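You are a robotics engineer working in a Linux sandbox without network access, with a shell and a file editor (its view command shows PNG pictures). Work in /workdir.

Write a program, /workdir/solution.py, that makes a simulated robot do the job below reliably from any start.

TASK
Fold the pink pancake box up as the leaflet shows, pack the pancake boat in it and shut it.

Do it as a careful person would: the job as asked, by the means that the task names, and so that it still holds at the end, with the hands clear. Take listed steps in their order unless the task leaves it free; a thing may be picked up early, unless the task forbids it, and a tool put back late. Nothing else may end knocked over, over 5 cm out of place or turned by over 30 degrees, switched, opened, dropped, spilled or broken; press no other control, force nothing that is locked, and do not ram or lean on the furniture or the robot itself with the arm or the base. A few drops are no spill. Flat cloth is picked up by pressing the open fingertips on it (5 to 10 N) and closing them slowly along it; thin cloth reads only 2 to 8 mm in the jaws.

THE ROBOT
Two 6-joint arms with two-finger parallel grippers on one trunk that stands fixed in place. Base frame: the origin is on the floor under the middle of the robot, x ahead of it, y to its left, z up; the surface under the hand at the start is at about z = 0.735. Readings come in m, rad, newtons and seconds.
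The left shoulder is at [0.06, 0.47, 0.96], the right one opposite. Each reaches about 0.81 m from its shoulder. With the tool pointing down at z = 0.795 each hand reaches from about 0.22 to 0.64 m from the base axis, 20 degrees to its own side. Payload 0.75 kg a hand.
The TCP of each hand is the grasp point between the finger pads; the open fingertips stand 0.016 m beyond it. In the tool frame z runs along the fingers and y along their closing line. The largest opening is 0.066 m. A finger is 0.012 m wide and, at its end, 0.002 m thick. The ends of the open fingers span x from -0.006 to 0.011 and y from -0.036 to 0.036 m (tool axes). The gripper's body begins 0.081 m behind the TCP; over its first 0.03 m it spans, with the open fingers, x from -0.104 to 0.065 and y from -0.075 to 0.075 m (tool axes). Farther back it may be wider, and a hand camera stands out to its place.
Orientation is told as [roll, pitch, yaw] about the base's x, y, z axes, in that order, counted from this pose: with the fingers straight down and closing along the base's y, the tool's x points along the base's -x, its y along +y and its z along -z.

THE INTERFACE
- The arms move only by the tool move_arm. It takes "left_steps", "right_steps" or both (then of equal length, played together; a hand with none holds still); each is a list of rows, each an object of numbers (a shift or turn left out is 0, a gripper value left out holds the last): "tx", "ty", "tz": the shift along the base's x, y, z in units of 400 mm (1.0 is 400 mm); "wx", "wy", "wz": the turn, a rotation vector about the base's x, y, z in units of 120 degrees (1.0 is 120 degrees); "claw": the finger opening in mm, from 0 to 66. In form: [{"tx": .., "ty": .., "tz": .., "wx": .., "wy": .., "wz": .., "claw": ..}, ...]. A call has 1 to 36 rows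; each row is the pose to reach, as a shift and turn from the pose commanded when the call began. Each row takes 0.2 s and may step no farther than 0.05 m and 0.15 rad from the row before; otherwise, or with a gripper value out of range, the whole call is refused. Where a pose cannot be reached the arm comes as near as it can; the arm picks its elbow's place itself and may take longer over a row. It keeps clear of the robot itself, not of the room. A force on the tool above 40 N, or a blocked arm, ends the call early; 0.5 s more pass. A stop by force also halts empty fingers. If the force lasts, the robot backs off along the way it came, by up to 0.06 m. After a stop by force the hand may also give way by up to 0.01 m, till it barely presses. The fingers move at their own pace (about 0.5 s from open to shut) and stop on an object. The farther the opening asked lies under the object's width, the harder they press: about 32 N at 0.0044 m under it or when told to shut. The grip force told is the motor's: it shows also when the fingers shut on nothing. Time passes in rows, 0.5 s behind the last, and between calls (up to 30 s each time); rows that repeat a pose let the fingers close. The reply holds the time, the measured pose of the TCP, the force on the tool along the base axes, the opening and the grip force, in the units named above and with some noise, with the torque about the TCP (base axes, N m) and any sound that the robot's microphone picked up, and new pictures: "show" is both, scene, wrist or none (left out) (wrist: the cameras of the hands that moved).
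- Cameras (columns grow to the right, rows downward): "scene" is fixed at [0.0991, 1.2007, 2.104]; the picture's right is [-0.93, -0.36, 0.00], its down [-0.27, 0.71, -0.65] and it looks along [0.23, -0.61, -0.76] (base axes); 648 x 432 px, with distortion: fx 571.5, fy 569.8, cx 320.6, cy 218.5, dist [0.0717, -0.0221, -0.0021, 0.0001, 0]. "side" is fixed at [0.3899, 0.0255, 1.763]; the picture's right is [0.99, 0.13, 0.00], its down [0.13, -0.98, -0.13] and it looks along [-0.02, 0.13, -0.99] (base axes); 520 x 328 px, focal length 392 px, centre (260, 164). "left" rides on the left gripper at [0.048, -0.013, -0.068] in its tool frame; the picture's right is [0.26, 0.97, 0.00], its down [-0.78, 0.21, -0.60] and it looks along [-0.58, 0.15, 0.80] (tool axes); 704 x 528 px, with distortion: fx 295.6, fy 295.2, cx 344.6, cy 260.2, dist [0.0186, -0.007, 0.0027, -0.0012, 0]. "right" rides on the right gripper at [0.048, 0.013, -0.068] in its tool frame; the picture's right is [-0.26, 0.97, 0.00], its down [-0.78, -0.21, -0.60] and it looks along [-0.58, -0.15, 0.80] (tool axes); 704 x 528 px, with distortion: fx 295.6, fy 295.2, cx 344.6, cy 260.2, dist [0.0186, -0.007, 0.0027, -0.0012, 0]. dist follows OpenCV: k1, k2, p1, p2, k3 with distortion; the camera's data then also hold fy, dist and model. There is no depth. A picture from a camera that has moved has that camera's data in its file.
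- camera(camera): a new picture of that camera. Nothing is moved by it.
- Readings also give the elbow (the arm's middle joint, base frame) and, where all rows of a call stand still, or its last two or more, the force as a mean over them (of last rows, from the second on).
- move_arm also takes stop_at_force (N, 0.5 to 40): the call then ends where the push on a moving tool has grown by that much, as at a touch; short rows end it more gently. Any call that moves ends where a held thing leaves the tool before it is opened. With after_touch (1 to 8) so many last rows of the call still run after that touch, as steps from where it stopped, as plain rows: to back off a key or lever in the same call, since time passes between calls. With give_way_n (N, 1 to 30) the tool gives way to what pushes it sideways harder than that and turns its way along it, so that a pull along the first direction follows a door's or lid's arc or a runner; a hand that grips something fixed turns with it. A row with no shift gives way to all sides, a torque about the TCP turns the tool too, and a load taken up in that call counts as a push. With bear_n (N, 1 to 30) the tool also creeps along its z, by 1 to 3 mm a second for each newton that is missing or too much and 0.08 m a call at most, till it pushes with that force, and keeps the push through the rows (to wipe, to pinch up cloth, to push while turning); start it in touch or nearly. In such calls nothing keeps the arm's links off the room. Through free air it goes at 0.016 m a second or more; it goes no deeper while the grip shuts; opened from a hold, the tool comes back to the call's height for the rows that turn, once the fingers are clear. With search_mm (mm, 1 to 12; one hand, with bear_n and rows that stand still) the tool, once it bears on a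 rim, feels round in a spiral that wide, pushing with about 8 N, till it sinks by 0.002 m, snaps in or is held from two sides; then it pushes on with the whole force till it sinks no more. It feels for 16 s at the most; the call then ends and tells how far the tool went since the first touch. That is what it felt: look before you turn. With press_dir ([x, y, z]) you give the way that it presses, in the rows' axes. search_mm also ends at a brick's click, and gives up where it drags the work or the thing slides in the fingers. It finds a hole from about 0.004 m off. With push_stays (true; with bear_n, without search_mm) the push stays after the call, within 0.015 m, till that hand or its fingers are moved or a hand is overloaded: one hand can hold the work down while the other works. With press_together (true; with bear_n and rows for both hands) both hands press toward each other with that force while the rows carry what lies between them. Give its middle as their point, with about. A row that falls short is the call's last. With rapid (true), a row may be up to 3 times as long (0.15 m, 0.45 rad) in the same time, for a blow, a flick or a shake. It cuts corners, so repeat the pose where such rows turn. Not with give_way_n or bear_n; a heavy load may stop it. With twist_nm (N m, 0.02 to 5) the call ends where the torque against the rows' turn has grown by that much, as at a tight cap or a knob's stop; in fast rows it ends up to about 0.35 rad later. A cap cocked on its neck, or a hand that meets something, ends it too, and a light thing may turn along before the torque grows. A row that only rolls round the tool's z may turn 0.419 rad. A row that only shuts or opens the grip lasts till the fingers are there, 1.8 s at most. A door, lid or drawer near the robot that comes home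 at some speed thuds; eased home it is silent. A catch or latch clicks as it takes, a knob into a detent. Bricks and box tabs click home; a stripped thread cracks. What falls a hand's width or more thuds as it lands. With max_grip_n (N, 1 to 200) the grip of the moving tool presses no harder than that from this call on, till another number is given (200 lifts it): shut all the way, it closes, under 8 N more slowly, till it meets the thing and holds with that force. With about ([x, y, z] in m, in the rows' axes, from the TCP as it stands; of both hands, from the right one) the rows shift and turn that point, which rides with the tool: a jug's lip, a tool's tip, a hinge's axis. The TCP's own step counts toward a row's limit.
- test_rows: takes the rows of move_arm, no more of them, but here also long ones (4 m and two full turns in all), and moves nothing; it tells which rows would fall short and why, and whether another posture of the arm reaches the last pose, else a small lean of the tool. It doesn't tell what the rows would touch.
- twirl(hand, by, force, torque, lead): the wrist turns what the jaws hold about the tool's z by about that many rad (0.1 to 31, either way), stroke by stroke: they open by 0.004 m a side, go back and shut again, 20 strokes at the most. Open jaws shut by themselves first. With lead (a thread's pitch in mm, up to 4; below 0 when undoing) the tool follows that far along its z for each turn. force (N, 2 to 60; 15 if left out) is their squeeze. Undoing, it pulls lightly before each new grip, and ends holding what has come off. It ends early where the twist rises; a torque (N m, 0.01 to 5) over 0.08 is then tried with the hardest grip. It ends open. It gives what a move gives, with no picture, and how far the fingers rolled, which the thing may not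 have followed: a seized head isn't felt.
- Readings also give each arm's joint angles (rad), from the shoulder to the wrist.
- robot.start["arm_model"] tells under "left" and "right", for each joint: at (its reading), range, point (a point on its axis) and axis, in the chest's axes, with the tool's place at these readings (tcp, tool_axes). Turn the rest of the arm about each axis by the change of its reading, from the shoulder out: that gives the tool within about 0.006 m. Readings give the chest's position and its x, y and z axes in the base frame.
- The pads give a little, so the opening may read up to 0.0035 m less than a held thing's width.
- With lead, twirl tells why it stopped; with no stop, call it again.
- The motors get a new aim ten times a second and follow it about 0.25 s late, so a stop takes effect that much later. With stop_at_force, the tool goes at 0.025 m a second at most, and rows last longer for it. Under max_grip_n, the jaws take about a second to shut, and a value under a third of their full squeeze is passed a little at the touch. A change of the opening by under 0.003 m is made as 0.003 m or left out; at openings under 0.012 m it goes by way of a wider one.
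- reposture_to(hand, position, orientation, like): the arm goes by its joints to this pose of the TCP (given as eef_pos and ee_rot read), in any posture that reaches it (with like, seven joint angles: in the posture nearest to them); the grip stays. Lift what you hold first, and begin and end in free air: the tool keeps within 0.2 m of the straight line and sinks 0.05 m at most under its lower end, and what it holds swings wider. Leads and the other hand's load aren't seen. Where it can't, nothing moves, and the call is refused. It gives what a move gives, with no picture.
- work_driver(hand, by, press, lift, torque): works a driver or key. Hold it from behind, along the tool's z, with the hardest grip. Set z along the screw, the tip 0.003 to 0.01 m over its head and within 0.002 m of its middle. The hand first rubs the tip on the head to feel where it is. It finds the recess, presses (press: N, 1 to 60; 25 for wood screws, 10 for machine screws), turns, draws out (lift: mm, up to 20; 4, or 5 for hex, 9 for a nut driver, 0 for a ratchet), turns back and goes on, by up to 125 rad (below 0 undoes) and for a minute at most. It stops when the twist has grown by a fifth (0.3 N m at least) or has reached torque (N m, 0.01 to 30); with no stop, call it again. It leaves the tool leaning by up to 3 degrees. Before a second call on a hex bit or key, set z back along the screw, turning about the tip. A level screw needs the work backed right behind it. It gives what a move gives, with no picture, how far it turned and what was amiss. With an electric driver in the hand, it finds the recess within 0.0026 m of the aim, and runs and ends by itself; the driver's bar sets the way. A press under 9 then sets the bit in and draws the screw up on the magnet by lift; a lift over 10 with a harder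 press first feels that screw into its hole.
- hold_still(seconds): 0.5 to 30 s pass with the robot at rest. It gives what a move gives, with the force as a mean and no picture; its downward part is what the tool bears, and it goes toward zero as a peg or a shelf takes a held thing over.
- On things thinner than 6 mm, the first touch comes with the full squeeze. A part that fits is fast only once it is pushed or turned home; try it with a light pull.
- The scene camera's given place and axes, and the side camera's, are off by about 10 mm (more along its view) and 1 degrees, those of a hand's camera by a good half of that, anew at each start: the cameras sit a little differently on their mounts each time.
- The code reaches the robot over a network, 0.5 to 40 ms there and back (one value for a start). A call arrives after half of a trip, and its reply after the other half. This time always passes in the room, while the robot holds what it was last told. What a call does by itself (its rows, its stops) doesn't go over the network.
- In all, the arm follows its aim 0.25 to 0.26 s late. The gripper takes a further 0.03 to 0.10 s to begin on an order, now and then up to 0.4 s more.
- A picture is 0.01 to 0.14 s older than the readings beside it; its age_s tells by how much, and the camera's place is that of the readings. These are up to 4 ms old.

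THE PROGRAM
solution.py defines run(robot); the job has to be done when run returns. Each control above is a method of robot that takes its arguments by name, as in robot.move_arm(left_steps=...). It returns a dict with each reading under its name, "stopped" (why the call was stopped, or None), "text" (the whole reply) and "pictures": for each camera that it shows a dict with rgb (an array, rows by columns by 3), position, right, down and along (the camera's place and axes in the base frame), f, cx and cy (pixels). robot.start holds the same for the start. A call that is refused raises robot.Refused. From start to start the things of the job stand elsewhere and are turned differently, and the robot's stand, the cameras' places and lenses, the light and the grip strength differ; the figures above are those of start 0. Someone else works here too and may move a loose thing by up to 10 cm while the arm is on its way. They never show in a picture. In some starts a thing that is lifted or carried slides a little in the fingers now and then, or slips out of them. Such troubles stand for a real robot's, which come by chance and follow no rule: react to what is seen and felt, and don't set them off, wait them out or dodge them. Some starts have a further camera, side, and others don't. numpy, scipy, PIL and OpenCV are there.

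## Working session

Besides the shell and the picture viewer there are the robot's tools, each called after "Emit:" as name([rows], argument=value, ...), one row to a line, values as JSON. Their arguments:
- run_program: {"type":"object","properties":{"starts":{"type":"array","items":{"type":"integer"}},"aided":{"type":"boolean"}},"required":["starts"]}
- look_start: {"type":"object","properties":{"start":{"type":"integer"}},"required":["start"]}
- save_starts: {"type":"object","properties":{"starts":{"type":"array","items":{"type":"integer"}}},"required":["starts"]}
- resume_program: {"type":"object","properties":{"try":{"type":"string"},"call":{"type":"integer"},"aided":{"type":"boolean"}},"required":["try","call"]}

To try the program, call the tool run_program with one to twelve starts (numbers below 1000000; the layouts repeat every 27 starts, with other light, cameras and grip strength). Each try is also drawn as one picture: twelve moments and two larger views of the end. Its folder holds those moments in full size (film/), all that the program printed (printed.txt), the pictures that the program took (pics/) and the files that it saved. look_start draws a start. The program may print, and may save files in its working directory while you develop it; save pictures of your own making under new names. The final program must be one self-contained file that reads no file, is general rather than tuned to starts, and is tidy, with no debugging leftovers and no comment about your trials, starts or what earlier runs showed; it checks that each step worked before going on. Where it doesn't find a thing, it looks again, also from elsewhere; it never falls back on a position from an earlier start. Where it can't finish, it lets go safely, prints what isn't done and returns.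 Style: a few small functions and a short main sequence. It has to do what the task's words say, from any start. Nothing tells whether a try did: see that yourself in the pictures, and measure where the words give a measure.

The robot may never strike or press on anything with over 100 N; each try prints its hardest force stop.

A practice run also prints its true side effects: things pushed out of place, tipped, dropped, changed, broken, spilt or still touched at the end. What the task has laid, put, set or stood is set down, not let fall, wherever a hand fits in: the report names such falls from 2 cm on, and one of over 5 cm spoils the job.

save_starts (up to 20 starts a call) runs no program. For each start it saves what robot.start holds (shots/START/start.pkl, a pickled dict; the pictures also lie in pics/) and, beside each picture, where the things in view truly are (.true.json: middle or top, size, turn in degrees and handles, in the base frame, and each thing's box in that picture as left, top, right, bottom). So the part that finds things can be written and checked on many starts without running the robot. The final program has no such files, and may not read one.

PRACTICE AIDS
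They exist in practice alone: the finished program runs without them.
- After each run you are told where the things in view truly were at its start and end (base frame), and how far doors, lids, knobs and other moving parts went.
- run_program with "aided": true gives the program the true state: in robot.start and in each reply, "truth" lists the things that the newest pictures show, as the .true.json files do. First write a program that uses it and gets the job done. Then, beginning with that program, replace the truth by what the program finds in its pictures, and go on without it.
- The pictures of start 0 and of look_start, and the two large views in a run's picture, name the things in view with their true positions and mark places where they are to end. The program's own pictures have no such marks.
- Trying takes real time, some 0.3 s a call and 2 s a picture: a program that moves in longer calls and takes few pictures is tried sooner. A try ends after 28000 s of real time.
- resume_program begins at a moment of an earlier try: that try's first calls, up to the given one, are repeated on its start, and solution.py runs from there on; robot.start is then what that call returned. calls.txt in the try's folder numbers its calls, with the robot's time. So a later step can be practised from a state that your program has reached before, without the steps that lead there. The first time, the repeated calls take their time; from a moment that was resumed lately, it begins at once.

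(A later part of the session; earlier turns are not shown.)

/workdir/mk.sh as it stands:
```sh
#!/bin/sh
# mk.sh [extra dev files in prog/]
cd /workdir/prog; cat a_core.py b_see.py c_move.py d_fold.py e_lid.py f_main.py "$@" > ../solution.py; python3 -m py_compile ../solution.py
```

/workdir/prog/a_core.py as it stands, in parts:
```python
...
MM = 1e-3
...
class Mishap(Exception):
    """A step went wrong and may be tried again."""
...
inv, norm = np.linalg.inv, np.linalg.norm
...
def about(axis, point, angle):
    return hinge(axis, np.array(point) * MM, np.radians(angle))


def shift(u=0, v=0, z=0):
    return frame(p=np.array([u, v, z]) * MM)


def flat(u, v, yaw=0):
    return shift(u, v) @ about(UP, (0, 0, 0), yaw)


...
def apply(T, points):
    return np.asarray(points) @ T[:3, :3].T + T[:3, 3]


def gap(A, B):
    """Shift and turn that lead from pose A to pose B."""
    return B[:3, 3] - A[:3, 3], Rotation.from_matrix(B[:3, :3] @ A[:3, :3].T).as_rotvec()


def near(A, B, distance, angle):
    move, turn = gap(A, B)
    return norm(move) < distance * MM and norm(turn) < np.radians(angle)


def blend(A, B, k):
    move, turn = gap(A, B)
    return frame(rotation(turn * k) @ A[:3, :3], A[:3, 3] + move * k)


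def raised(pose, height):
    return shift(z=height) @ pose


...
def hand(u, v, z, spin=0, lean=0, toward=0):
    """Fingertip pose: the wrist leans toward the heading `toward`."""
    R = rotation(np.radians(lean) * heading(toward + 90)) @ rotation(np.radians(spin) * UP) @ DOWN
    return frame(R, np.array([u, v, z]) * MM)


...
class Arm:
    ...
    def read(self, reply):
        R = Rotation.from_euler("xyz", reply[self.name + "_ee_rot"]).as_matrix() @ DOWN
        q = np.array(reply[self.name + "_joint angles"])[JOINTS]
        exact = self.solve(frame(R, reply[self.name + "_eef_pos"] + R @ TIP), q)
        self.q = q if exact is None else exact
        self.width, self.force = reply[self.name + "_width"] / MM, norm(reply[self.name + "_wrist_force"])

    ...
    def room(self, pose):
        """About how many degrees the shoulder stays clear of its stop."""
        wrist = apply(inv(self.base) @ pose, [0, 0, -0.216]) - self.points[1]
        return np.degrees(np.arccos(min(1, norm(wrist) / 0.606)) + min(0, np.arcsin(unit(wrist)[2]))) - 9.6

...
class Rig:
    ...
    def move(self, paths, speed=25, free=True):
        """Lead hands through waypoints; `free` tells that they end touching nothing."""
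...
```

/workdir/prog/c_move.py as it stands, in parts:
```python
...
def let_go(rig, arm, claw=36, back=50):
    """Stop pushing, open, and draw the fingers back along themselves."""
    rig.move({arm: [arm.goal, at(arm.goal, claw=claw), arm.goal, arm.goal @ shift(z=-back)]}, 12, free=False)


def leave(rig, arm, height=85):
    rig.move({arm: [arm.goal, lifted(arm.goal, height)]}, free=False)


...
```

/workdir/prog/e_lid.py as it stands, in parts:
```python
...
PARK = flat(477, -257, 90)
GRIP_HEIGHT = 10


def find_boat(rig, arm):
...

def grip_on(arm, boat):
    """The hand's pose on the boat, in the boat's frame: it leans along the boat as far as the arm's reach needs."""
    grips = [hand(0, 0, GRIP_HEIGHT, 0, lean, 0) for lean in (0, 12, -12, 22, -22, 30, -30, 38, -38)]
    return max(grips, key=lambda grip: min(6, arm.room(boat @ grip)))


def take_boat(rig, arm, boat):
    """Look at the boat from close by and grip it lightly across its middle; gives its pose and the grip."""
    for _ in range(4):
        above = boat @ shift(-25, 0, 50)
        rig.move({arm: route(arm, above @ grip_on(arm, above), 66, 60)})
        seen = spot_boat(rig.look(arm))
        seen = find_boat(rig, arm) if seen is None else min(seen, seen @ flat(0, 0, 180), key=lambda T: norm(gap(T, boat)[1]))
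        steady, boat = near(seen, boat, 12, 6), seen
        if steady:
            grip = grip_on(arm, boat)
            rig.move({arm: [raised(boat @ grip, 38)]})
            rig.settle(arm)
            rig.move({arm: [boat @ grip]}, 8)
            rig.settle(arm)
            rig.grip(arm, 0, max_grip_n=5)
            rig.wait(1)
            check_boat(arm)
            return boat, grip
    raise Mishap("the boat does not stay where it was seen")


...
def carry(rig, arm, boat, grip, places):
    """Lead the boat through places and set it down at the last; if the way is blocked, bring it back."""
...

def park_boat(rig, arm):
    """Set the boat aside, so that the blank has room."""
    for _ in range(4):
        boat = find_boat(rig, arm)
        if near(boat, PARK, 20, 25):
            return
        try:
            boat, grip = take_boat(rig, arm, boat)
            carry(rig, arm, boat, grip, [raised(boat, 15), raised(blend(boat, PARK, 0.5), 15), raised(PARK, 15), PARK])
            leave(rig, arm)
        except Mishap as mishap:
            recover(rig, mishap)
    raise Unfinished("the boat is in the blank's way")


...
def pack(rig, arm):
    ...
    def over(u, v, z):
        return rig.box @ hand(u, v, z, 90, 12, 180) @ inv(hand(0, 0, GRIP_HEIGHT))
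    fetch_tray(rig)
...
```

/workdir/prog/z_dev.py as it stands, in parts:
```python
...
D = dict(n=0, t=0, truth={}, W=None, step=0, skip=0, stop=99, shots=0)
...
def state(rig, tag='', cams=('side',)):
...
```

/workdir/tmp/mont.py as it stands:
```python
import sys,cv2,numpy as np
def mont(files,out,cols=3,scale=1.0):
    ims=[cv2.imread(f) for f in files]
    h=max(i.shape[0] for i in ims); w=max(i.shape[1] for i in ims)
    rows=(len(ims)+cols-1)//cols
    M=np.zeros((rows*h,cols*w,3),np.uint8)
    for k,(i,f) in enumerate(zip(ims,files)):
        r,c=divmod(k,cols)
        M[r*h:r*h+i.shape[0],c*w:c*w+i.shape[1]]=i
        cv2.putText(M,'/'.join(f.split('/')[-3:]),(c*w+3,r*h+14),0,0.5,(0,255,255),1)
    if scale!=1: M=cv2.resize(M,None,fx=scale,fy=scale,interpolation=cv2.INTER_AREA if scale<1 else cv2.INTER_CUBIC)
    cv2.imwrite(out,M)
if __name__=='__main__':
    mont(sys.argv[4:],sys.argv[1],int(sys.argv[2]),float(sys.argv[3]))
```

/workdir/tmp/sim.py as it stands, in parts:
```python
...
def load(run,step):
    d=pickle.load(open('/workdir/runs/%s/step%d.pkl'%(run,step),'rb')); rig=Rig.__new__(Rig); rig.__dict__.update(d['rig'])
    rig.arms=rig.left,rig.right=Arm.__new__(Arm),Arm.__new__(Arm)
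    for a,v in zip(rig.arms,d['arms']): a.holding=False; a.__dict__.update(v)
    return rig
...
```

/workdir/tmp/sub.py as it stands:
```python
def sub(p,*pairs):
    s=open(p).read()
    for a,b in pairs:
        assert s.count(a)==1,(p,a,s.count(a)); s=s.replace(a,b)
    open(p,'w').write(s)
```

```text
truly, at the start (base frame, m): pink pancake box middle [0.315, 0.027, 0.736], turned -66.0 degrees; pancake boat middle [0.492, -0.247, 0.753], turned 1.0 degrees; pink pancake box inside top [0.319, 0.029, 0.738], turned -66.0 degrees; pink pancake box right inner wall middle [0.392, -0.148, 0.736], turned to 0.0 degrees (shut 90.0, open 0.0); pink pancake box right wall top middle [0.38, -0.119, 0.736], turned to 0.0 degrees (shut 90.0, open 0.0); pink pancake box right front ear middle [0.285, -0.119, 0.736], turned to -0.0 degrees (shut 90.0, open 0.0); pink pancake box right outer wall middle [0.367, -0.09, 0.736], turned to -0.0 degrees (shut 90.0, open 0.0); pink pancake box left outer wall middle [0.264, 0.144, 0.736], turned to -0.0 degrees (shut 90.0, open 0.0); pink pancake box right back ear middle [0.443, -0.049, 0.736], turned to 0.0 degrees (shut 90.0, open 0.0); pink pancake box left wall top middle [0.251, 0.173, 0.736], turned to 0.0 degrees (shut 90.0, open 0.0); pink pancake box left front ear middle [0.187, 0.103, 0.736], turned to -0.0 degrees (shut 90.0, open 0.0); pink pancake box left back ear middle [0.346, 0.173, 0.736], turned to 0.0 degrees (shut 90.0, open 0.0); pink pancake box front wall middle [0.235, -0.008, 0.736], turned to 0.0 degrees (shut 90.0, open 0.0); pink pancake box left inner wall middle [0.238, 0.203, 0.736], turned to 0.0 degrees (shut 90.0, open 0.0); pink pancake box back wall middle [0.396, 0.063, 0.736], turned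 to -0.0 degrees (shut 90.0, open 0.0); pink pancake box left lid wing middle [0.432, 0.197, 0.736], turned to 0.0 degrees (shut 90.0, open 0.0)
truly, at the end (base frame, m): pink pancake box middle [0.368, 0.003, 0.736], turned -89.0 degrees; pancake boat middle [0.383, 0.0, 0.756], turned 91.0 degrees; pink pancake box inside top [0.372, 0.003, 0.738], turned -89.0 degrees; pink pancake box right wall top middle [0.369, -0.092, 0.794], turned to 91.4 degrees (shut 90.0, open 0.0); pink pancake box left wall top middle [0.366, 0.098, 0.795], turned to 88.8 degrees (shut 90.0, open 0.0); pink pancake box right outer wall middle [0.369, -0.096, 0.766], turned to 89.5 degrees (shut 90.0, open 0.0); pink pancake box right lid wing middle [0.369, -0.085, 0.771], turned to 88.9 degrees (shut 90.0, open 0.0); pink pancake box right front ear middle [0.336, -0.093, 0.765], turned to 89.7 degrees (shut 90.0, open 0.0); pink pancake box left lid wing middle [0.366, 0.09, 0.771], turned to 88.9 degrees (shut 90.0, open 0.0); pink pancake box left outer wall middle [0.366, 0.101, 0.766], turned to 89.5 degrees (shut 90.0, open 0.0); pink pancake box left front ear middle [0.333, 0.097, 0.765], turned to 89.5 degrees (shut 90.0, open 0.0); pink pancake box right inner wall middle [0.369, -0.089, 0.766], turned to 87.9 degrees (shut 90.0, open 0.0); pink pancake box left inner wall middle [0.366, 0.094, 0.766], turned to 90.5 degrees (shut 90.0, open 0.0); pink pancake box right back ear middle [0.401, -0.092, 0.764], turned to 89.7 degrees (shut 90.0, open 0.0); pink pancake box left back ear middle [0.399, 0.098, 0.764], turned to 89.5 degrees (shut 90.0, open 0.0); pink pancake box lid middle [0.368, 0.003, 0.792], turned to 91.0 degrees (shut 90.0, open 0.0)
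truly, parts that move: pink pancake box right inner wall turns from 90 (shut) to 0 (open) degrees: 0 at the start, 0 to 103.2 on the way, 87.9 at the end; pink pancake box right wall top turns from 90 (shut) to 0 (open) degrees: 0 at the start, -1.4 to 97.8 on the way, 91.4 at the end; pink pancake box right front ear turns from 90 (shut) to 0 (open) degrees: -0 at the start, -71.1 to 170.3 on the way, 89.7 at the end; pink pancake box right outer wall turns from 90 (shut) to 0 (open) degrees: -0 at the start, -0 to 90.9 on the way, 89.5 at the end; pink pancake box left outer wall turns from 90 (shut) to 0 (open) degrees: -0 at the start, -0 to 90.7 on the way, 89.5 at the end; pink pancake box right back ear turns from 90 (shut) to 0 (open) degrees: 0 at the start, 0 to 172 on the way, 89.7 at the end; pink pancake box left wall top turns from 90 (shut) to 0 (open) degrees: 0 at the start, 0 to 98.4 on the way, 88.8 at the end; pink pancake box left front ear turns from 90 (shut) to 0 (open) degrees: -0 at the start, -71.1 to 168.9 on the way, 89.5 at the end
The boat is packed and the box is shut.

start 206: the program ran to its end; ended at 946 s after 415 calls; force stops 1, the hardest at 43 N; side effects: none; picture: runs/079_start206/film.png
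truly, at the start (base frame, m): pink pancake box middle [0.317, 0.054, 0.736], turned -92.0 degrees; pancake boat middle [0.507, -0.256, 0.753], turned 41.0 degrees; pink pancake box inside top [0.321, 0.054, 0.738], turned -92.0 degrees; pink pancake box right inner wall middle [0.31, -0.138, 0.736], turned to 0.0 degrees (shut 90.0, open 0.0); pink pancake box right wall top middle [0.311, -0.106, 0.736], turned to 0.0 degrees (shut 90.0, open 0.0); pink pancake box right back ear middle [0.399, -0.07, 0.736], turned to 0.0 degrees (shut 90.0, open 0.0); pink pancake box right outer wall middle [0.313, -0.073, 0.736], turned to -0.0 degrees (shut 90.0, open 0.0); pink pancake box back wall middle [0.405, 0.051, 0.736], turned to -0.0 degrees (shut 90.0, open 0.0); pink pancake box left outer wall middle [0.322, 0.181, 0.736], turned to -0.0 degrees (shut 90.0, open 0.0); pink pancake box left back ear middle [0.408, 0.172, 0.736], turned to 0.0 degrees (shut 90.0, open 0.0); pink pancake box right lid wing middle [0.489, -0.061, 0.736], turned to 0.0 degrees (shut 90.0, open 0.0); pink pancake box left wall top middle [0.323, 0.214, 0.736], turned to 0.0 degrees (shut 90.0, open 0.0); pink pancake box front wall middle [0.23, 0.057, 0.736], turned to 0.0 degrees (shut 90.0, open 0.0); pink pancake box left front ear middle [0.235, 0.178, 0.736], turned to -0.0 degrees (shut 90.0, open 0.0); pink pancake box left inner wall middle [0.324, 0.246, 0.736], turned to 0.0 degrees (shut 90.0, open 0.0); pink pancake box right front ear middle [0.226, -0.064, 0.736], turned to -0.0 degrees (shut 90.0, open 0.0)
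truly, at the end (base frame, m): pink pancake box middle [0.415, 0.067, 0.795], turned -124.0 degrees; pancake boat middle [0.452, -0.093, 0.758], turned 99.0 degrees; pink pancake box inside top [0.417, 0.066, 0.791], turned -124.0 degrees; pink pancake box right front ear middle [0.383, -0.026, 0.829], turned to 89.6 degrees (shut 90.0, open 0.0); pink pancake box front wall middle [0.437, 0.053, 0.855], turned to 90.7 degrees (shut 90.0, open 0.0); pink pancake box left front ear middle [0.49, 0.131, 0.829], turned to 90.0 degrees (shut 90.0, open 0.0); pink pancake box right wall top middle [0.41, -0.044, 0.798], turned to 88.1 degrees (shut 90.0, open 0.0); pink pancake box right outer wall middle [0.384, -0.031, 0.797], turned to 89.5 degrees (shut 90.0, open 0.0); pink pancake box right inner wall middle [0.389, -0.025, 0.797], turned to 91.2 degrees (shut 90.0, open 0.0); pink pancake box left inner wall middle [0.491, 0.126, 0.797], turned to 86.5 degrees (shut 90.0, open 0.0); pink pancake box left outer wall middle [0.495, 0.132, 0.797], turned to 89.6 degrees (shut 90.0, open 0.0); pink pancake box right back ear middle [0.386, -0.028, 0.764], turned to 89.6 degrees (shut 90.0, open 0.0); pink pancake box left wall top middle [0.516, 0.114, 0.798], turned to 92.8 degrees (shut 90.0, open 0.0); pink pancake box left back ear middle [0.492, 0.129, 0.764], turned to 90.0 degrees (shut 90.0, open 0.0); pink pancake box right lid wing middle [0.454, -0.09, 0.739], turned to -0.9 degrees (shut 90.0, open 0.0); pink pancake box back wall middle [0.442, 0.049, 0.738], turned to 91.2 degrees (shut 90.0, open 0.0)
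truly, parts that move: pink pancake box right inner wall turns from 90 (shut) to 0 (open) degrees: 0 at the start, 0 to 110.2 on the way, 91.2 at the end; pink pancake box right wall top turns from 90 (shut) to 0 (open) degrees: 0 at the start, 0 to 98.1 on the way, 88.1 at the end; pink pancake box right back ear turns from 90 (shut) to 0 (open) degrees: 0 at the start, 0 to 172 on the way, 89.6 at the end; pink pancake box right outer wall turns from 90 (shut) to 0 (open) degrees: -0 at the start, -0 to 90.9 on the way, 89.5 at the end; pink pancake box back wall turns from 90 (shut) to 0 (open) degrees: -0 at the start, -0 to 91.3 on the way, 91.2 at the end; pink pancake box left outer wall turns from 90 (shut) to 0 (open) degrees: -0 at the start, -0 to 90.8 on the way, 89.6 at the end; pink pancake box left back ear turns from 90 (shut) to 0 (open) degrees: 0 at the start, 0 to 172 on the way, 90 at the end; pink pancake box right lid wing turns from 90 (shut) to 0 (open) degrees: 0 at the start, -4.4 to 1.5 on the way, -0.9 at the end
Letting go: the left hand missed the card
Letting go: stopped in row 36 (left hand): the force on the tool passed its limit at 43 N (the readings are from after the stop); the commanded pose is now the measured one
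Letting go: the left hand missed the card
Not done: close
Letting go: tuck wings failed three times

start 207: the program ran to its end; ended at 1131 s after 431 calls; force stops 1, the hardest at 40 N; side effects: none; picture: runs/079_start207/film.png
truly, at the start (base frame, m): pink pancake box middle [0.332, 0.184, 0.736], turned -99.0 degrees; pancake boat middle [0.511, -0.114, 0.753], turned -112.0 degrees; pink pancake box inside top [0.336, 0.184, 0.738], turned -99.0 degrees; pink pancake box left back ear middle [0.436, 0.29, 0.736], turned to 0.0 degrees (shut 90.0, open 0.0); pink pancake box right inner wall middle [0.302, -0.005, 0.736], turned to 0.0 degrees (shut 90.0, open 0.0); pink pancake box right wall top middle [0.307, 0.026, 0.736], turned to 0.0 degrees (shut 90.0, open 0.0); pink pancake box left wall top middle [0.357, 0.342, 0.736], turned to 0.0 degrees (shut 90.0, open 0.0); pink pancake box left inner wall middle [0.362, 0.374, 0.736], turned to 0.0 degrees (shut 90.0, open 0.0); pink pancake box left outer wall middle [0.352, 0.31, 0.736], turned to -0.0 degrees (shut 90.0, open 0.0); pink pancake box right outer wall middle [0.312, 0.058, 0.736], turned to -0.0 degrees (shut 90.0, open 0.0); pink pancake box right front ear middle [0.227, 0.078, 0.736], turned to -0.0 degrees (shut 90.0, open 0.0); pink pancake box left lid wing middle [0.522, 0.264, 0.736], turned to 0.0 degrees (shut 90.0, open 0.0); pink pancake box right back ear middle [0.399, 0.051, 0.736], turned to 0.0 degrees (shut 90.0, open 0.0); pink pancake box left front ear middle [0.265, 0.317, 0.736], turned to -0.0 degrees (shut 90.0, open 0.0); pink pancake box back wall middle [0.419, 0.171, 0.736], turned to -0.0 degrees (shut 90.0, open 0.0); pink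 pancake box lid middle [0.504, 0.157, 0.736], turned to -0.0 degrees (shut 90.0, open 0.0)
truly, at the end (base frame, m): pink pancake box middle [0.364, 0.001, 0.736], turned -91.0 degrees; pancake boat middle [0.378, -0.001, 0.756], turned -92.0 degrees; pink pancake box left wall top middle [0.365, 0.096, 0.795], turned to 88.7 degrees (shut 90.0, open 0.0); pink pancake box right wall top middle [0.362, -0.095, 0.795], turned to 89.1 degrees (shut 90.0, open 0.0); pink pancake box left lid wing middle [0.365, 0.088, 0.771], turned to 88.9 degrees (shut 90.0, open 0.0); pink pancake box left outer wall middle [0.365, 0.099, 0.766], turned to 89.5 degrees (shut 90.0, open 0.0); pink pancake box left front ear middle [0.332, 0.096, 0.765], turned to 89.5 degrees (shut 90.0, open 0.0); pink pancake box right outer wall middle [0.362, -0.098, 0.766], turned to 89.5 degrees (shut 90.0, open 0.0); pink pancake box right lid wing middle [0.363, -0.087, 0.771], turned to 88.9 degrees (shut 90.0, open 0.0); pink pancake box right front ear middle [0.329, -0.094, 0.765], turned to 89.6 degrees (shut 90.0, open 0.0); pink pancake box left inner wall middle [0.365, 0.092, 0.766], turned to 90.6 degrees (shut 90.0, open 0.0); pink pancake box right inner wall middle [0.363, -0.091, 0.766], turned to 90.2 degrees (shut 90.0, open 0.0); pink pancake box left back ear middle [0.397, 0.095, 0.764], turned to 89.5 degrees (shut 90.0, open 0.0); pink pancake box right back ear middle [0.395, -0.095, 0.764], turned to 89.6 degrees (shut 90.0, open 0.0); pink pancake box lid middle [0.364, 0.001, 0.792], turned to 91.0 degrees (shut 90.0, open 0.0); pink pancake box front wall middle [0.304, 0.002, 0.765], turned to 89.2 degrees (shut 90.0, open 0.0)
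truly, parts that move: pink pancake box left back ear turns from 90 (shut) to 0 (open) degrees: 0 at the start, 0 to 172 on the way, 89.5 at the end; pink pancake box right inner wall turns from 90 (shut) to 0 (open) degrees: 0 at the start, 0 to 110.5 on the way, 90.2 at the end; pink pancake box right wall top turns from 90 (shut) to 0 (open) degrees: 0 at the start, -1.4 to 98.3 on the way, 89.1 at the end; pink pancake box left wall top turns from 90 (shut) to 0 (open) degrees: 0 at the start, -1.5 to 98.7 on the way, 88.7 at the end; pink pancake box left inner wall turns from 90 (shut) to 0 (open) degrees: 0 at the start, 0 to 109.3 on the way, 90.6 at the end; pink pancake box left outer wall turns from 90 (shut) to 0 (open) degrees: -0 at the start, -0 to 90.8 on the way, 89.5 at the end; pink pancake box right outer wall turns from 90 (shut) to 0 (open) degrees: -0 at the start, -0 to 90.8 on the way, 89.5 at the end; pink pancake box right front ear turns from 90 (shut) to 0 (open) degrees: -0 at the start, -78.1 to 169.7 on the way, 89.6 at the end
Letting go: stopped in row 12 (left hand): the force on the tool passed its limit at 40 N (the readings are from after the stop); the commanded pose is now the measured one
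The boat is packed and the box is shut.

start 208: the program ran to its end; ended at 1070 s after 429 calls; force stops 0; side effects: none; picture: runs/079_start208/film.png
truly, at the start (base frame, m): pink pancake box middle [0.375, 0.23, 0.736], turned -99.0 degrees; pancake boat middle [0.5, -0.112, 0.753], turned 26.0 degrees; pink pancake box inside top [0.379, 0.229, 0.738], turned -99.0 degrees; pink pancake box right inner wall middle [0.346, 0.04, 0.736], turned to 0.0 degrees (shut 90.0, open 0.0); pink pancake box left inner wall middle [0.405, 0.419, 0.736], turned to 0.0 degrees (shut 90.0, open 0.0); pink pancake box right wall top middle [0.35, 0.072, 0.736], turned to 0.0 degrees (shut 90.0, open 0.0); pink pancake box left wall top middle [0.4, 0.388, 0.736], turned to 0.0 degrees (shut 90.0, open 0.0); pink pancake box left outer wall middle [0.395, 0.356, 0.736], turned to -0.0 degrees (shut 90.0, open 0.0); pink pancake box left front ear middle [0.308, 0.363, 0.736], turned to -0.0 degrees (shut 90.0, open 0.0); pink pancake box right outer wall middle [0.356, 0.104, 0.736], turned to -0.0 degrees (shut 90.0, open 0.0); pink pancake box right back ear middle [0.442, 0.097, 0.736], turned to 0.0 degrees (shut 90.0, open 0.0); pink pancake box left back ear middle [0.48, 0.336, 0.736], turned to 0.0 degrees (shut 90.0, open 0.0); pink pancake box right front ear middle [0.271, 0.124, 0.736], turned to -0.0 degrees (shut 90.0, open 0.0); pink pancake box right lid wing middle [0.532, 0.095, 0.736], turned to 0.0 degrees (shut 90.0, open 0.0); pink pancake box front wall middle [0.289, 0.243, 0.736], turned to 0.0 degrees (shut 90.0, open 0.0); pink pancake box left lid wing middle [0.566, 0.31, 0.736], turned to 0.0 degrees (shut 90.0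, open 0.0)
truly, at the end (base frame, m): pink pancake box middle [0.361, 0.0, 0.736], turned -91.0 degrees; pancake boat middle [0.374, -0.001, 0.756], turned 89.0 degrees; pink pancake box inside top [0.365, 0.0, 0.738], turned -91.0 degrees; pink pancake box left wall top middle [0.364, 0.095, 0.795], turned to 89.2 degrees (shut 90.0, open 0.0); pink pancake box right wall top middle [0.359, -0.095, 0.795], turned to 89.6 degrees (shut 90.0, open 0.0); pink pancake box left lid wing middle [0.364, 0.087, 0.771], turned to 88.9 degrees (shut 90.0, open 0.0); pink pancake box left front ear middle [0.331, 0.096, 0.765], turned to 89.5 degrees (shut 90.0, open 0.0); pink pancake box left outer wall middle [0.364, 0.099, 0.766], turned to 89.5 degrees (shut 90.0, open 0.0); pink pancake box right outer wall middle [0.359, -0.098, 0.766], turned to 89.5 degrees (shut 90.0, open 0.0); pink pancake box right lid wing middle [0.359, -0.087, 0.771], turned to 88.9 degrees (shut 90.0, open 0.0); pink pancake box left inner wall middle [0.364, 0.091, 0.766], turned to 90.1 degrees (shut 90.0, open 0.0); pink pancake box right front ear middle [0.326, -0.094, 0.765], turned to 89.6 degrees (shut 90.0, open 0.0); pink pancake box right inner wall middle [0.359, -0.091, 0.766], turned to 89.7 degrees (shut 90.0, open 0.0); pink pancake box right back ear middle [0.391, -0.096, 0.764], turned to 89.6 degrees (shut 90.0, open 0.0); pink pancake box left back ear middle [0.396, 0.094, 0.764], turned to 89.5 degrees (shut 90.0, open 0.0); pink pancake box lid middle [0.362, 0.0, 0.792], turned to 91.0 degrees (shut 90.0, open 0.0)
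truly, parts that move: pink pancake box right inner wall turns from 90 (shut) to 0 (open) degrees: 0 at the start, 0 to 110.4 on the way, 89.7 at the end; pink pancake box left inner wall turns from 90 (shut) to 0 (open) degrees: 0 at the start, -0.1 to 110.7 on the way, 90.1 at the end; pink pancake box right wall top turns from 90 (shut) to 0 (open) degrees: 0 at the start, -0.9 to 98.8 on the way, 89.6 at the end; pink pancake box left wall top turns from 90 (shut) to 0 (open) degrees: 0 at the start, 0 to 98.9 on the way, 89.2 at the end; pink pancake box left outer wall turns from 90 (shut) to 0 (open) degrees: -0 at the start, -0.2 to 90.8 on the way, 89.5 at the end; pink pancake box left front ear turns from 90 (shut) to 0 (open) degrees: -0 at the start, -71.5 to 171 on the way, 89.5 at the end; pink pancake box right outer wall turns from 90 (shut) to 0 (open) degrees: -0 at the start, -0 to 90.9 on the way, 89.5 at the end; pink pancake box right back ear turns from 90 (shut) to 0 (open) degrees: 0 at the start, 0 to 172 on the way, 89.6 at the end
The boat is packed and the box is shut.

start 209: the program ran to its end; ended at 1025 s after 403 calls; force stops 0; side effects: none; picture: runs/079_start209/film.png
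truly, at the start (base frame, m): pink pancake box middle [0.336, 0.099, 0.736], turned -112.0 degrees; pancake boat middle [0.514, -0.147, 0.753], turned 16.0 degrees; pink pancake box inside top [0.339, 0.098, 0.738], turned -112.0 degrees; pink pancake box left outer wall middle [0.384, 0.217, 0.736], turned to -0.0 degrees (shut 90.0, open 0.0); pink pancake box left wall top middle [0.396, 0.247, 0.736], turned to 0.0 degrees (shut 90.0, open 0.0); pink pancake box left inner wall middle [0.409, 0.276, 0.736], turned to 0.0 degrees (shut 90.0, open 0.0); pink pancake box left back ear middle [0.462, 0.178, 0.736], turned to 0.0 degrees (shut 90.0, open 0.0); pink pancake box left front ear middle [0.301, 0.244, 0.736], turned to -0.0 degrees (shut 90.0, open 0.0); pink pancake box right back ear middle [0.37, -0.046, 0.736], turned to 0.0 degrees (shut 90.0, open 0.0); pink pancake box right inner wall middle [0.263, -0.078, 0.736], turned to 0.0 degrees (shut 90.0, open 0.0); pink pancake box right wall top middle [0.275, -0.049, 0.736], turned to 0.0 degrees (shut 90.0, open 0.0); pink pancake box back wall middle [0.417, 0.066, 0.736], turned to -0.0 degrees (shut 90.0, open 0.0); pink pancake box right outer wall middle [0.287, -0.019, 0.736], turned to -0.0 degrees (shut 90.0, open 0.0); pink pancake box front wall middle [0.254, 0.132, 0.736], turned to 0.0 degrees (shut 90.0, open 0.0); pink pancake box right lid wing middle [0.457, -0.068, 0.736], turned to 0.0 degrees (shut 90.0, open 0.0); pink pancake box left lid wing middle [0.539, 0.132, 0.736], turned to 0.0 degrees (shut 90.0, open 0.0)
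truly, at the end (base frame, m): pink pancake box middle [0.373, 0.0, 0.736], turned -94.0 degrees; pancake boat middle [0.386, -0.004, 0.756], turned 85.0 degrees; pink pancake box inside top [0.377, 0.0, 0.738], turned -94.0 degrees; pink pancake box right wall top middle [0.366, -0.095, 0.795], turned to 89.2 degrees (shut 90.0, open 0.0); pink pancake box left wall top middle [0.38, 0.095, 0.794], turned to 92.6 degrees (shut 90.0, open 0.0); pink pancake box left front ear middle [0.347, 0.097, 0.764], turned to 89.5 degrees (shut 90.0, open 0.0); pink pancake box right outer wall middle [0.366, -0.098, 0.766], turned to 89.5 degrees (shut 90.0, open 0.0); pink pancake box right lid wing middle [0.367, -0.087, 0.771], turned to 88.9 degrees (shut 90.0, open 0.0); pink pancake box left lid wing middle [0.379, 0.087, 0.771], turned to 88.9 degrees (shut 90.0, open 0.0); pink pancake box left outer wall middle [0.38, 0.098, 0.766], turned to 89.5 degrees (shut 90.0, open 0.0); pink pancake box right inner wall middle [0.366, -0.091, 0.766], turned to 90.1 degrees (shut 90.0, open 0.0); pink pancake box right front ear middle [0.333, -0.092, 0.764], turned to 90.0 degrees (shut 90.0, open 0.0); pink pancake box left inner wall middle [0.38, 0.091, 0.766], turned to 86.7 degrees (shut 90.0, open 0.0); pink pancake box right back ear middle [0.398, -0.097, 0.764], turned to 90.0 degrees (shut 90.0, open 0.0); pink pancake box left back ear middle [0.412, 0.092, 0.764], turned to 89.5 degrees (shut 90.0, open 0.0); pink pancake box lid middle [0.373, 0.0, 0.792], turned to 91.3 degrees (shut 90.0, open 0.0)
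truly, parts that move: pink pancake box left outer wall turns from 90 (shut) to 0 (open) degrees: -0 at the start, -0 to 90.8 on the way, 89.5 at the end; pink pancake box left wall top turns from 90 (shut) to 0 (open) degrees: 0 at the start, 0 to 98.4 on the way, 92.6 at the end; pink pancake box left inner wall turns from 90 (shut) to 0 (open) degrees: 0 at the start, 0 to 111.3 on the way, 86.7 at the end; pink pancake box left back ear turns from 90 (shut) to 0 (open) degrees: 0 at the start, 0 to 172 on the way, 89.5 at the end; pink pancake box left front ear turns from 90 (shut) to 0 (open) degrees: -0 at the start, -76.2 to 170.9 on the way, 89.5 at the end; pink pancake box right back ear turns from 90 (shut) to 0 (open) degrees: 0 at the start, 0 to 172 on the way, 90 at the end; pink pancake box right inner wall turns from 90 (shut) to 0 (open) degrees: 0 at the start, 0 to 103.1 on the way, 90.1 at the end; pink pancake box right wall top turns from 90 (shut) to 0 (open) degrees: 0 at the start, -1.4 to 97.7 on the way, 89.2 at the end
The boat is packed and the box is shut.
```

```bash
cd /workdir; ls runs/079_start206/pics | grep png | tail -28 | tr '\n' ' '; tail -75 runs/079_start206/calls.txt | awk '{printf "%s:%s:%s ", $1,$2,substr($4,1,4)}'; P=runs/079_start206/pics; python3 tmp/mont.py tmp/a.png 4 0.45 $(ls $P/*.png | tail -16)
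```

```text
240_left.png 241_right.png 250_left.png 264_left.png 265_right.png 275_right.png 283_right.png 298_right.png 318_right.png 326_left.png 327_right.png 337_left.png 349_left.png 367_left.png 378_left.png 379_right.png 381_right.png 383_right.png 385_right.png 407_right.png 410_left.png 411_right.png 429_left.png 430_right.png 442_left.png 443_right.png 459_left.png 460_right.png 341:814.0:move 342:815.9:move 343:816.6:move 344:817.4:move 345:820.0:move 346:821.5:hold 347:829.2:move 348:830.0:move 349:830.7:move 350:831.4:move 351:832.1:move 352:835.0:move 353:835.9:move 354:836.6:move 355:837.3:move 356:838.4:move 357:841.1:move 358:841.1:came 359:843.4:move 360:845.9:move 361:845.9:came 362:845.9:came 363:849.9:move 364:850.6:move 365:851.3:move 366:852.1:move 367:855.7:move 368:856.4:move 369:857.3:move 370:858.2:move 371:861.4:move 372:862.5:move 373:864.4:move 374:866.1:move 375:867.2:move 376:869.0:move 377:870.7:move 378:874.9:move 379:874.9:came 380:874.9:came 381:884.2:move 382:885.0:repo 383:885.7:repo 384:886.8:move 385:888.3:move 386:890.0:move 387:891.1:move 388:892.5:move 389:894.2:move 390:902.0:move 391:902.0:came 392:902.0:came 393:911.4:move 394:912.3:move 395:913.0:move 396:913.7:move 397:914.4:move 398:916.4:move 399:917.7:move 400:918.8:move 401:920.5:move 402:922.8:move 403:923.9:move 404:925.2:move 405:927.0:move 406:935.0:move 407:936.1:move 408:936.1:came 409:936.1:came 410:938.8:move 411:940.1:move 412:941.8:move 413:942.9:move 414:944.3:move 415:946.0:move 
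```

View /workdir/tmp/a.png

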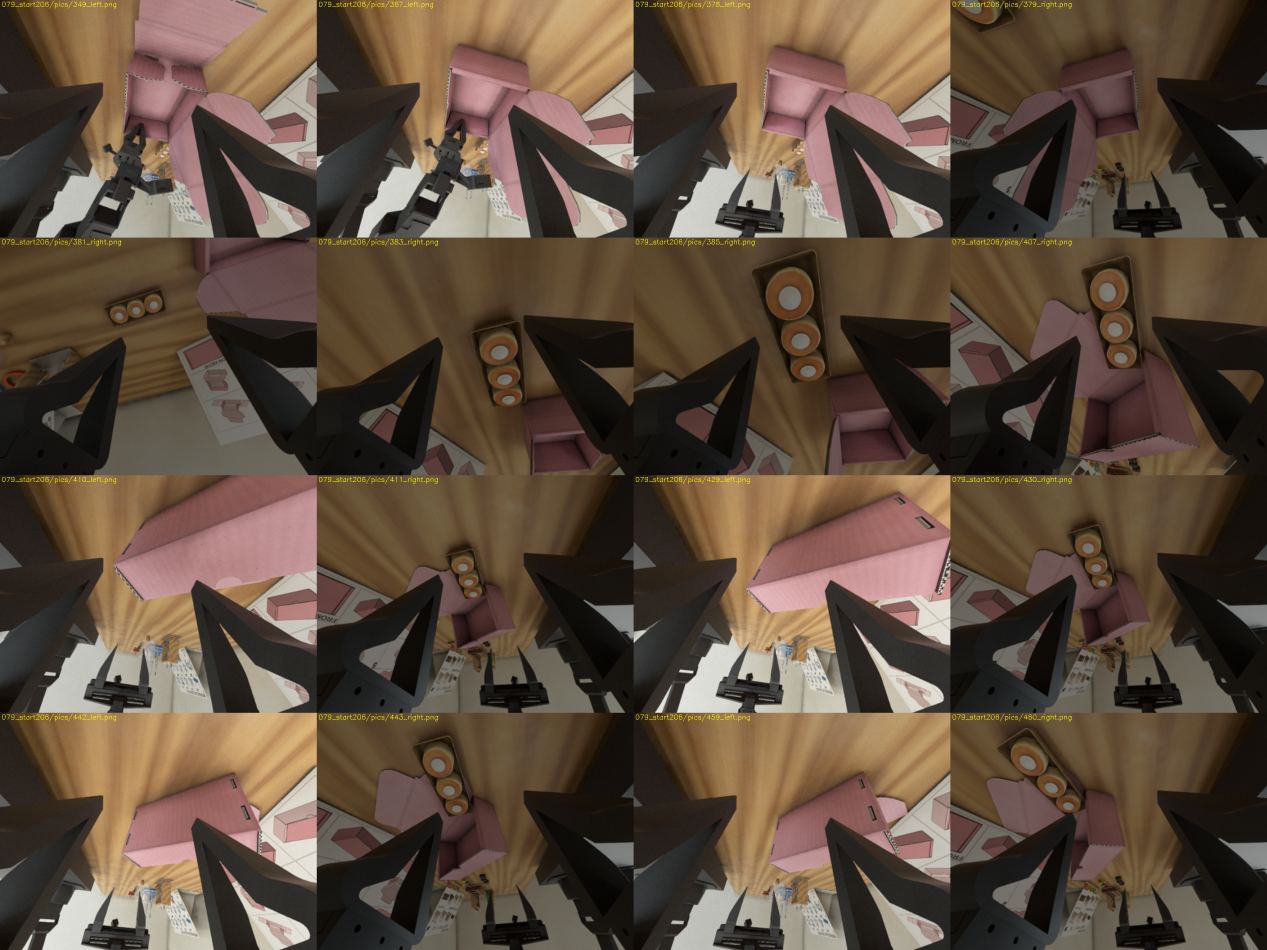

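```bash
cd /workdir && P=runs/079_start206/pics; ls runs/079_start206/film; python3 - <<'E'
import json, cv2, numpy as np
P='/workdir/runs/079_start206/pics/'
for n in ('381_right','383_right','385_right','407_right'):
    d=json.load(open(P+n+'.json')); print(n,np.round(d['position'],3),np.round(d['along'],2))
ims=[np.uint8(np.clip(cv2.imread(P+n+'.png')*1.7,0,255)) for n in ('383_right','385_right')]
cv2.imwrite('/workdir/tmp/a.png',cv2.resize(np.hstack(ims),None,fx=0.85,fy=0.85))
E
sed -n '330,346p' runs/079_start206/calls.txt | awk '{printf "%s:%s:%s ", $1,$2,substr($4,1,4)}'
```

```text
00_0s.png
01_40s.png
02_67s.png
03_111s.png
04_148s.png
05_220s.png
06_283s.png
07_404s.png
08_501s.png
09_690s.png
10_812s.png
11_946s.png
381_right [ 0.353 -0.207  1.073] [ 0.71  0.   -0.71]
383_right [ 0.472 -0.319  0.875] [ 0.15  0.61 -0.78]
385_right [ 0.458 -0.255  0.875] [ 0.14  0.62 -0.78]
407_right [ 0.352 -0.068  0.912] [ 0.27  0.62 -0.73]
330:794.9:came 331:794.9:came 332:802.1:move 333:802.2:came 334:808.4:move 335:808.4:came 336:810.4:move 337:810.4:came 338:811.8:move 339:812.5:move 340:813.3:move 341:814.0:move 342:815.9:move 343:816.6:move 344:817.4:move 345:820.0:move 346:821.5:hold 
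```

View /workdir/tmp/a.png

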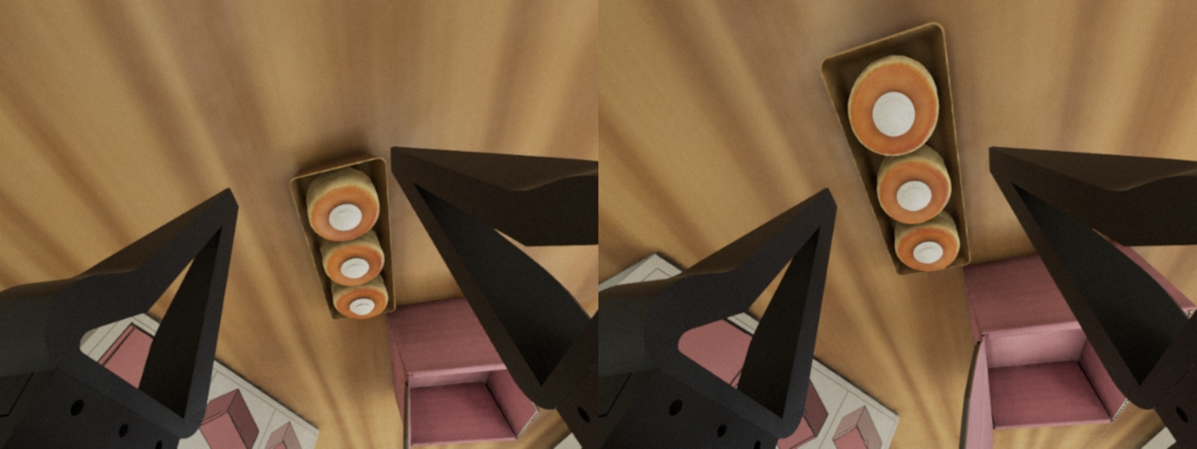

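```bash
cd /workdir && grep -h "see\[" runs/06[79]*/log.txt runs/073*/log.txt | awk '{print $4, $3, $7,$8}' | sort | head -14 | tr '\n' ';'; python3 - <<'E'
exec(open('tmp/sub.py').read())
sub('prog/e_lid.py',('''GRIP_HEIGHT = 10
''','''GRIP = hand(0, 0, 10)                                       # the upright hand on the boat, in the boat's frame
BODY = np.array([(x, y, -97) for x in (-107, 62) for y in (-30, 30)]) * MM
'''),('''def grip_on(arm, boat):
    """The hand's pose on the boat, in the boat's frame: it leans along the boat as far as the arm's reach needs."""
    grips = [hand(0, 0, GRIP_HEIGHT, 0, lean, 0) for lean in (0, 12, -12, 22, -22, 30, -30, 38, -38)]
    return max(grips, key=lambda grip: min(6, arm.room(boat @ grip)))
''','''def grip_on(rig, arm, boat):
    """The grip leans along the boat as far as is needed to reach it and to keep the hand's body off the standing lid's wing."""
    def ease(grip):
        clear = min(arm.side * apply(inv(rig.box) @ boat @ grip, BODY)[:, 1]) / MM - 140
        return min(6, arm.room(boat @ grip)) + min(0, clear) * ("lid" in rig.angles)
    return max((GRIP @ about([0, 1, 0], (0, 0, 0), lean) for lean in (0, 12, -12, 22, -22, 30, -30, 38, -38)), key=ease)
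'''),("grip_on(arm, above)","grip_on(rig, arm, above)"),("grip_on(arm, boat)","grip_on(rig, arm, boat)"),
('''def park_boat(rig, arm):
''','''def set_aside(rig, arm, boat, grip):
    carry(rig, arm, boat, grip, [raised(boat, 15), raised(blend(boat, PARK, 0.5), 15), raised(PARK, 15), PARK])
    leave(rig, arm)


def park_boat(rig, arm):
'''),('''            boat, grip = take_boat(rig, arm, boat)
            carry(rig, arm, boat, grip, [raised(boat, 15), raised(blend(boat, PARK, 0.5), 15), raised(PARK, 15), PARK])
            leave(rig, arm)
''','''            set_aside(rig, arm, *take_boat(rig, arm, boat))
'''),("@ inv(hand(0, 0, GRIP_HEIGHT))","@ inv(GRIP)"),
('''    boat, grip = take_boat(rig, arm, boat)
    way =''','''    boat, grip = take_boat(rig, arm, boat)
    if not near(grip, GRIP, 1, 15):
        set_aside(rig, arm, boat, grip)
        raise Mishap("the boat has to be taken anew with an upright hand")
    way ='''))
E
cat > prog/x.py <<'E'
RESUME, STOP = ('073_start43', 9), 9
_fill, _grip_on = fill, grip_on
def fill(rig):
    global grip_on
    arm = rig.right
    for target in (flat(462, -178, 92), flat(400, -192, 88), flat(485, -160, 90)):
        grip_on = lambda rig, arm, boat: hand(0, 0, 10, 0, -38, 0)
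        boat, grip = take_boat(rig, arm, find_boat(rig, arm))
        carry(rig, arm, boat, grip, [raised(boat, 15), raised(blend(boat, target, 0.5), 15), raised(target, 15), target]); let_go(rig, arm, 60, 80)
        rig.move({arm: [shift(0, -100, 30) @ arm.goal]})
        grip_on = _grip_on; state(rig, 'PLACED', ('scene', 'left'))
        if target[0, 3] > 0.48: break
        boat, grip = take_boat(rig, arm, find_boat(rig, arm)); state(rig, 'TAKEN lean %.0f' % np.degrees(norm(gap(grip, GRIP)[1])), ('scene', 'left'))
        set_aside(rig, arm, boat, grip); state(rig, 'ASIDE', ('scene', 'left'))
    D['step'] = 8; _fill(rig); state(rig, 'END', ('scene', 'left'))
E
./mk.sh z_dev.py; BOX=-30 HANDS=0 python3 tmp/dry.py 21 2>&1 | tail -2; ./mk.sh z_dev.py x.py; grep "STEP 9" runs/073_start43/log.txt
```

```text
0.76 see[achieve] err 28.0,1.5,-36.2;0.86 see[achieve] err -1.5,-0.1,0.3;0.87 see[achieve] err -0.4,0.0,-0.0;0.87 see[achieve] err 0.0,-0.4,0.4;0.88 see[achieve] err -0.0,-0.1,0.0;0.88 see[achieve] err -1.1,-0.4,0.0;0.88 see[achieve] err 0.2,0.3,-0.2;0.88 see[slide] err -6.3,29.4,-8.1;0.89 see[achieve] err -0.2,-0.3,0.0;0.89 see[achieve] err -0.5,0.3,-0.5;0.89 see[achieve] err -0.6,-0.2,0.2;0.89 see[achieve] err -0.8,-0.4,-0.0;0.89 see[achieve] err -1.1,-0.5,-0.2;0.89 see[achieve] err -1.3,0.1,-0.2;The boat is packed and the box is shut.
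21 912s calibrate/survey l q5 14 ; set_aside/carry r q5 8 ; slide/drag r limit 4 q2; calibrate/survey r q5 16 ; fold_tray/fold_front_ear l q5 15 ; fold_front_ear/let_go l q5 15 ; fold_tray/fold_front_ear r q5 15 ; fold_front_ear/let_go r q5 15 ; fold_side/roll_side r q5 16 ; fold_side/roll_side l q5 16 ; shut/lower_lid l stand 2 
#349 828s STEP 9 pack
```

Emit:
resume_program(try="073_start43", call=349, aided=true)

```text
start 43: the program ran to its end; ended at 1077 s after 154 calls; force stops 0; side effects: none; picture: runs/080_start43/film.png
truly, at the start (base frame, m): pink pancake box middle [0.315, 0.027, 0.736], turned -66.0 degrees; pancake boat middle [0.492, -0.247, 0.753], turned 1.0 degrees; pink pancake box inside top [0.319, 0.029, 0.738], turned -66.0 degrees; pink pancake box back wall middle [0.396, 0.063, 0.736], turned to -0.0 degrees (shut 90.0, open 0.0); pink pancake box left back ear middle [0.346, 0.173, 0.736], turned to 0.0 degrees (shut 90.0, open 0.0); pink pancake box left outer wall middle [0.264, 0.144, 0.736], turned to -0.0 degrees (shut 90.0, open 0.0); pink pancake box left wall top middle [0.251, 0.173, 0.736], turned to 0.0 degrees (shut 90.0, open 0.0); pink pancake box lid middle [0.475, 0.097, 0.736], turned to -0.0 degrees (shut 90.0, open 0.0); pink pancake box front wall middle [0.235, -0.008, 0.736], turned to 0.0 degrees (shut 90.0, open 0.0); pink pancake box left lid wing middle [0.432, 0.197, 0.736], turned to 0.0 degrees (shut 90.0, open 0.0); pink pancake box left front ear middle [0.187, 0.103, 0.736], turned to -0.0 degrees (shut 90.0, open 0.0); pink pancake box left inner wall middle [0.238, 0.203, 0.736], turned to 0.0 degrees (shut 90.0, open 0.0); pink pancake box right back ear middle [0.443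, -0.049, 0.736], turned to 0.0 degrees (shut 90.0, open 0.0); pink pancake box right outer wall middle [0.367, -0.09, 0.736], turned to -0.0 degrees (shut 90.0, open 0.0); pink pancake box right lid wing middle [0.52, -0.001, 0.736], turned to 0.0 degrees (shut 90.0, open 0.0); pink pancake box right inner wall middle [0.392, -0.148, 0.736], turned to 0.0 degrees (shut 90.0, open 0.0)
truly, at the end (base frame, m): pink pancake box middle [0.369, 0.001, 0.736], turned -89.0 degrees; pancake boat middle [0.384, -0.001, 0.756], turned 91.0 degrees; pink pancake box inside top [0.373, 0.001, 0.738], turned -89.0 degrees; pink pancake box left wall top middle [0.368, 0.096, 0.795], turned to 88.6 degrees (shut 90.0, open 0.0); pink pancake box left lid wing middle [0.447, 0.111, 0.85], turned to 0.3 degrees (shut 90.0, open 0.0); pink pancake box right wall top middle [0.371, -0.094, 0.795], turned to 87.7 degrees (shut 90.0, open 0.0); pink pancake box right lid wing middle [0.451, -0.106, 0.85], turned to -1.3 degrees (shut 90.0, open 0.0); pink pancake box left outer wall middle [0.368, 0.1, 0.766], turned to 89.5 degrees (shut 90.0, open 0.0); pink pancake box left front ear middle [0.335, 0.096, 0.764], turned to 89.5 degrees (shut 90.0, open 0.0); pink pancake box right outer wall middle [0.371, -0.097, 0.766], turned to 89.5 degrees (shut 90.0, open 0.0); pink pancake box right front ear middle [0.338, -0.095, 0.764], turned to 89.6 degrees (shut 90.0, open 0.0); pink pancake box left inner wall middle [0.368, 0.092, 0.766], turned to 90.6 degrees (shut 90.0, open 0.0); pink pancake box right inner wall middle [0.371, -0.09, 0.766], turned to 91.6 degrees (shut 90.0, open 0.0); pink pancake box left back ear middle [0.401, 0.097, 0.765], turned to 89.5 degrees (shut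 90.0, open 0.0); pink pancake box right back ear middle [0.404, -0.093, 0.765], turned to 89.6 degrees (shut 90.0, open 0.0); pink pancake box lid middle [0.448, 0.002, 0.849], turned to -19.0 degrees (shut 90.0, open 0.0)
truly, parts that move: pink pancake box back wall turns from 90 (shut) to 0 (open) degrees: -0 at the start, -0 to 89.3 on the way, 89.3 at the end; pink pancake box left back ear turns from 90 (shut) to 0 (open) degrees: 0 at the start, 0 to 172 on the way, 89.5 at the end; pink pancake box left outer wall turns from 90 (shut) to 0 (open) degrees: -0 at the start, -0 to 90.7 on the way, 89.5 at the end; pink pancake box left wall top turns from 90 (shut) to 0 (open) degrees: 0 at the start, 0 to 98.6 on the way, 88.6 at the end; pink pancake box lid turns from 90 (shut) to 0 (open) degrees: -0 at the start, -37.9 to -0 on the way, -19 at the end; pink pancake box front wall turns from 90 (shut) to 0 (open) degrees: 0 at the start, 0 to 159.4 on the way, 89.4 at the end; pink pancake box left lid wing turns from 90 (shut) to 0 (open) degrees: 0 at the start, 0 to 0.3 on the way, 0.3 at the end; pink pancake box left front ear turns from 90 (shut) to 0 (open) degrees: -0 at the start, -73.2 to 169.1 on the way, 89.5 at the end
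Letting go: the boat has to be taken anew with an upright hand
```

```bash
cd /workdir && cut -c1-150 runs/080_start43/log.txt
```

```text
#351 834s boat 473,-255,89.5 err 0.8,1.2,1
#353 840s boat 476,-256,89.3 err 0.1,-1.5,1
#363 852s boat width 48.1
#365 855s boat width 48.1
#374 865s PLACED moved -0,0,0.5 t0 LR=89 LW=90 LfE=90 LI=91 LbE=90 lid=-19 f=89 b=89 |l [-27 152 152] e[2 2 2] F[1 -1 0] w65.9 |r [91 -323 103] e[-1 0
#376 871s boat 460,-179,92.0 err 0.6,1.2,0
#378 877s boat 462,-182,91.8 err -2.0,-0.5,0
#383 886s boat width 48.1
#385 886s TAKEN lean 38 moved -0,0,0.5 t0 RbE=90 RW=90 RI=92 RR=88 RfE=90 |l [-27 151 153] e[2 2 3] F[1 0 0] w65.9 |r [92 -176 10] e[3 2 0] F[0 0 1] w
#387 889s boat width 48.1
#393 894s ASIDE moved -0,0,0.5 t0 |l [-26 151 153] e[2 2 3] F[0 0 0] w65.9 |r [107 -254 85] e[2 -1 0] F[0 0 -4] w58.1
#395 900s boat 476,-256,89.7 err 0.5,1.1,0
#397 907s boat 478,-258,89.6 err -1.0,-1.1,1
#401 914s boat width 48.5
#404 918s boat width 48.5
#410 926s PLACED moved -0,0,0.5 t0 |l [-26 151 153] e[2 1 3] F[0 0 0] w65.9 |r [25 -339 103] e[-1 -2 0] F[3 0 -4] w58.5
#412 932s boat 398,-194,88.2 err 0.9,0.5,-0
#414 938s boat 399,-197,88.0 err -1.8,-0.4,0
#422 949s boat width 48.1
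#424 949s TAKEN lean 30 moved -0,0,0.5 t0 |l [-26 151 154] e[2 1 4] F[0 0 -1] w65.9 |r [27 -192 10] e[0 1 0] F[-3 -1 1] w48.1
#428 953s boat width 48.1
#433 957s ASIDE moved -0,0,0.5 t0 |l [-26 151 154] e[2 1 4] F[0 0 -1] w65.9 |r [107 -254 86] e[2 -1 1] F[0 1 -4] w58.1
#435 963s boat 475,-255,90.4 err 1.1,1.6,-0
#437 970s boat 478,-256,90.1 err -0.6,-1.2,0
#441 977s boat width 48.5
#443 981s boat width 48.5
#449 988s PLACED moved -0,0,0.5 t0 |l [-26 151 154] e[2 1 4] F[0 1 0] w65.9 |r [115 -306 102] e[2 -1 -1] F[7 1 -4] w58.5
#449 988s STEP 9 pack
#451 995s boat 484,-162,90.8 err -1.5,1.3,-1
#453 1001s boat 486,-162,90.1 err -2.1,-0.2,0
#463 1013s boat width 48.5
#465 1016s boat width 48.5
#468 1020s RECOVER the boat has to be taken anew with an upright hand
#477 1032s see[achieve] 0.98 box 373,-4,-0.1 err -0.0,-0.6,-0.4
#479 1038s boat 474,-255,90.1 err 0.5,1.9,0
#481 1045s boat 476,-257,90.0 err -1.6,0.0,0
#486 1053s boat width 48.1
#490 1063s boat width 48.1
#497 1072s boat 386,-8,90.2 err -2.6,1.9,-0
#501 1076s see[achieve] 0.89 box 373,-4,-0.1 err -0.1,-0.7,-0.4
#503 1076s END moved 0,1,0.4 t0 |l [-24 149 152] e[3 -1 2] F[1 0 -3] w65.9 |r [-25 -151 152] e[2 -1 2] F[4 5 -2] w65.9
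#503 1076s STOP
```

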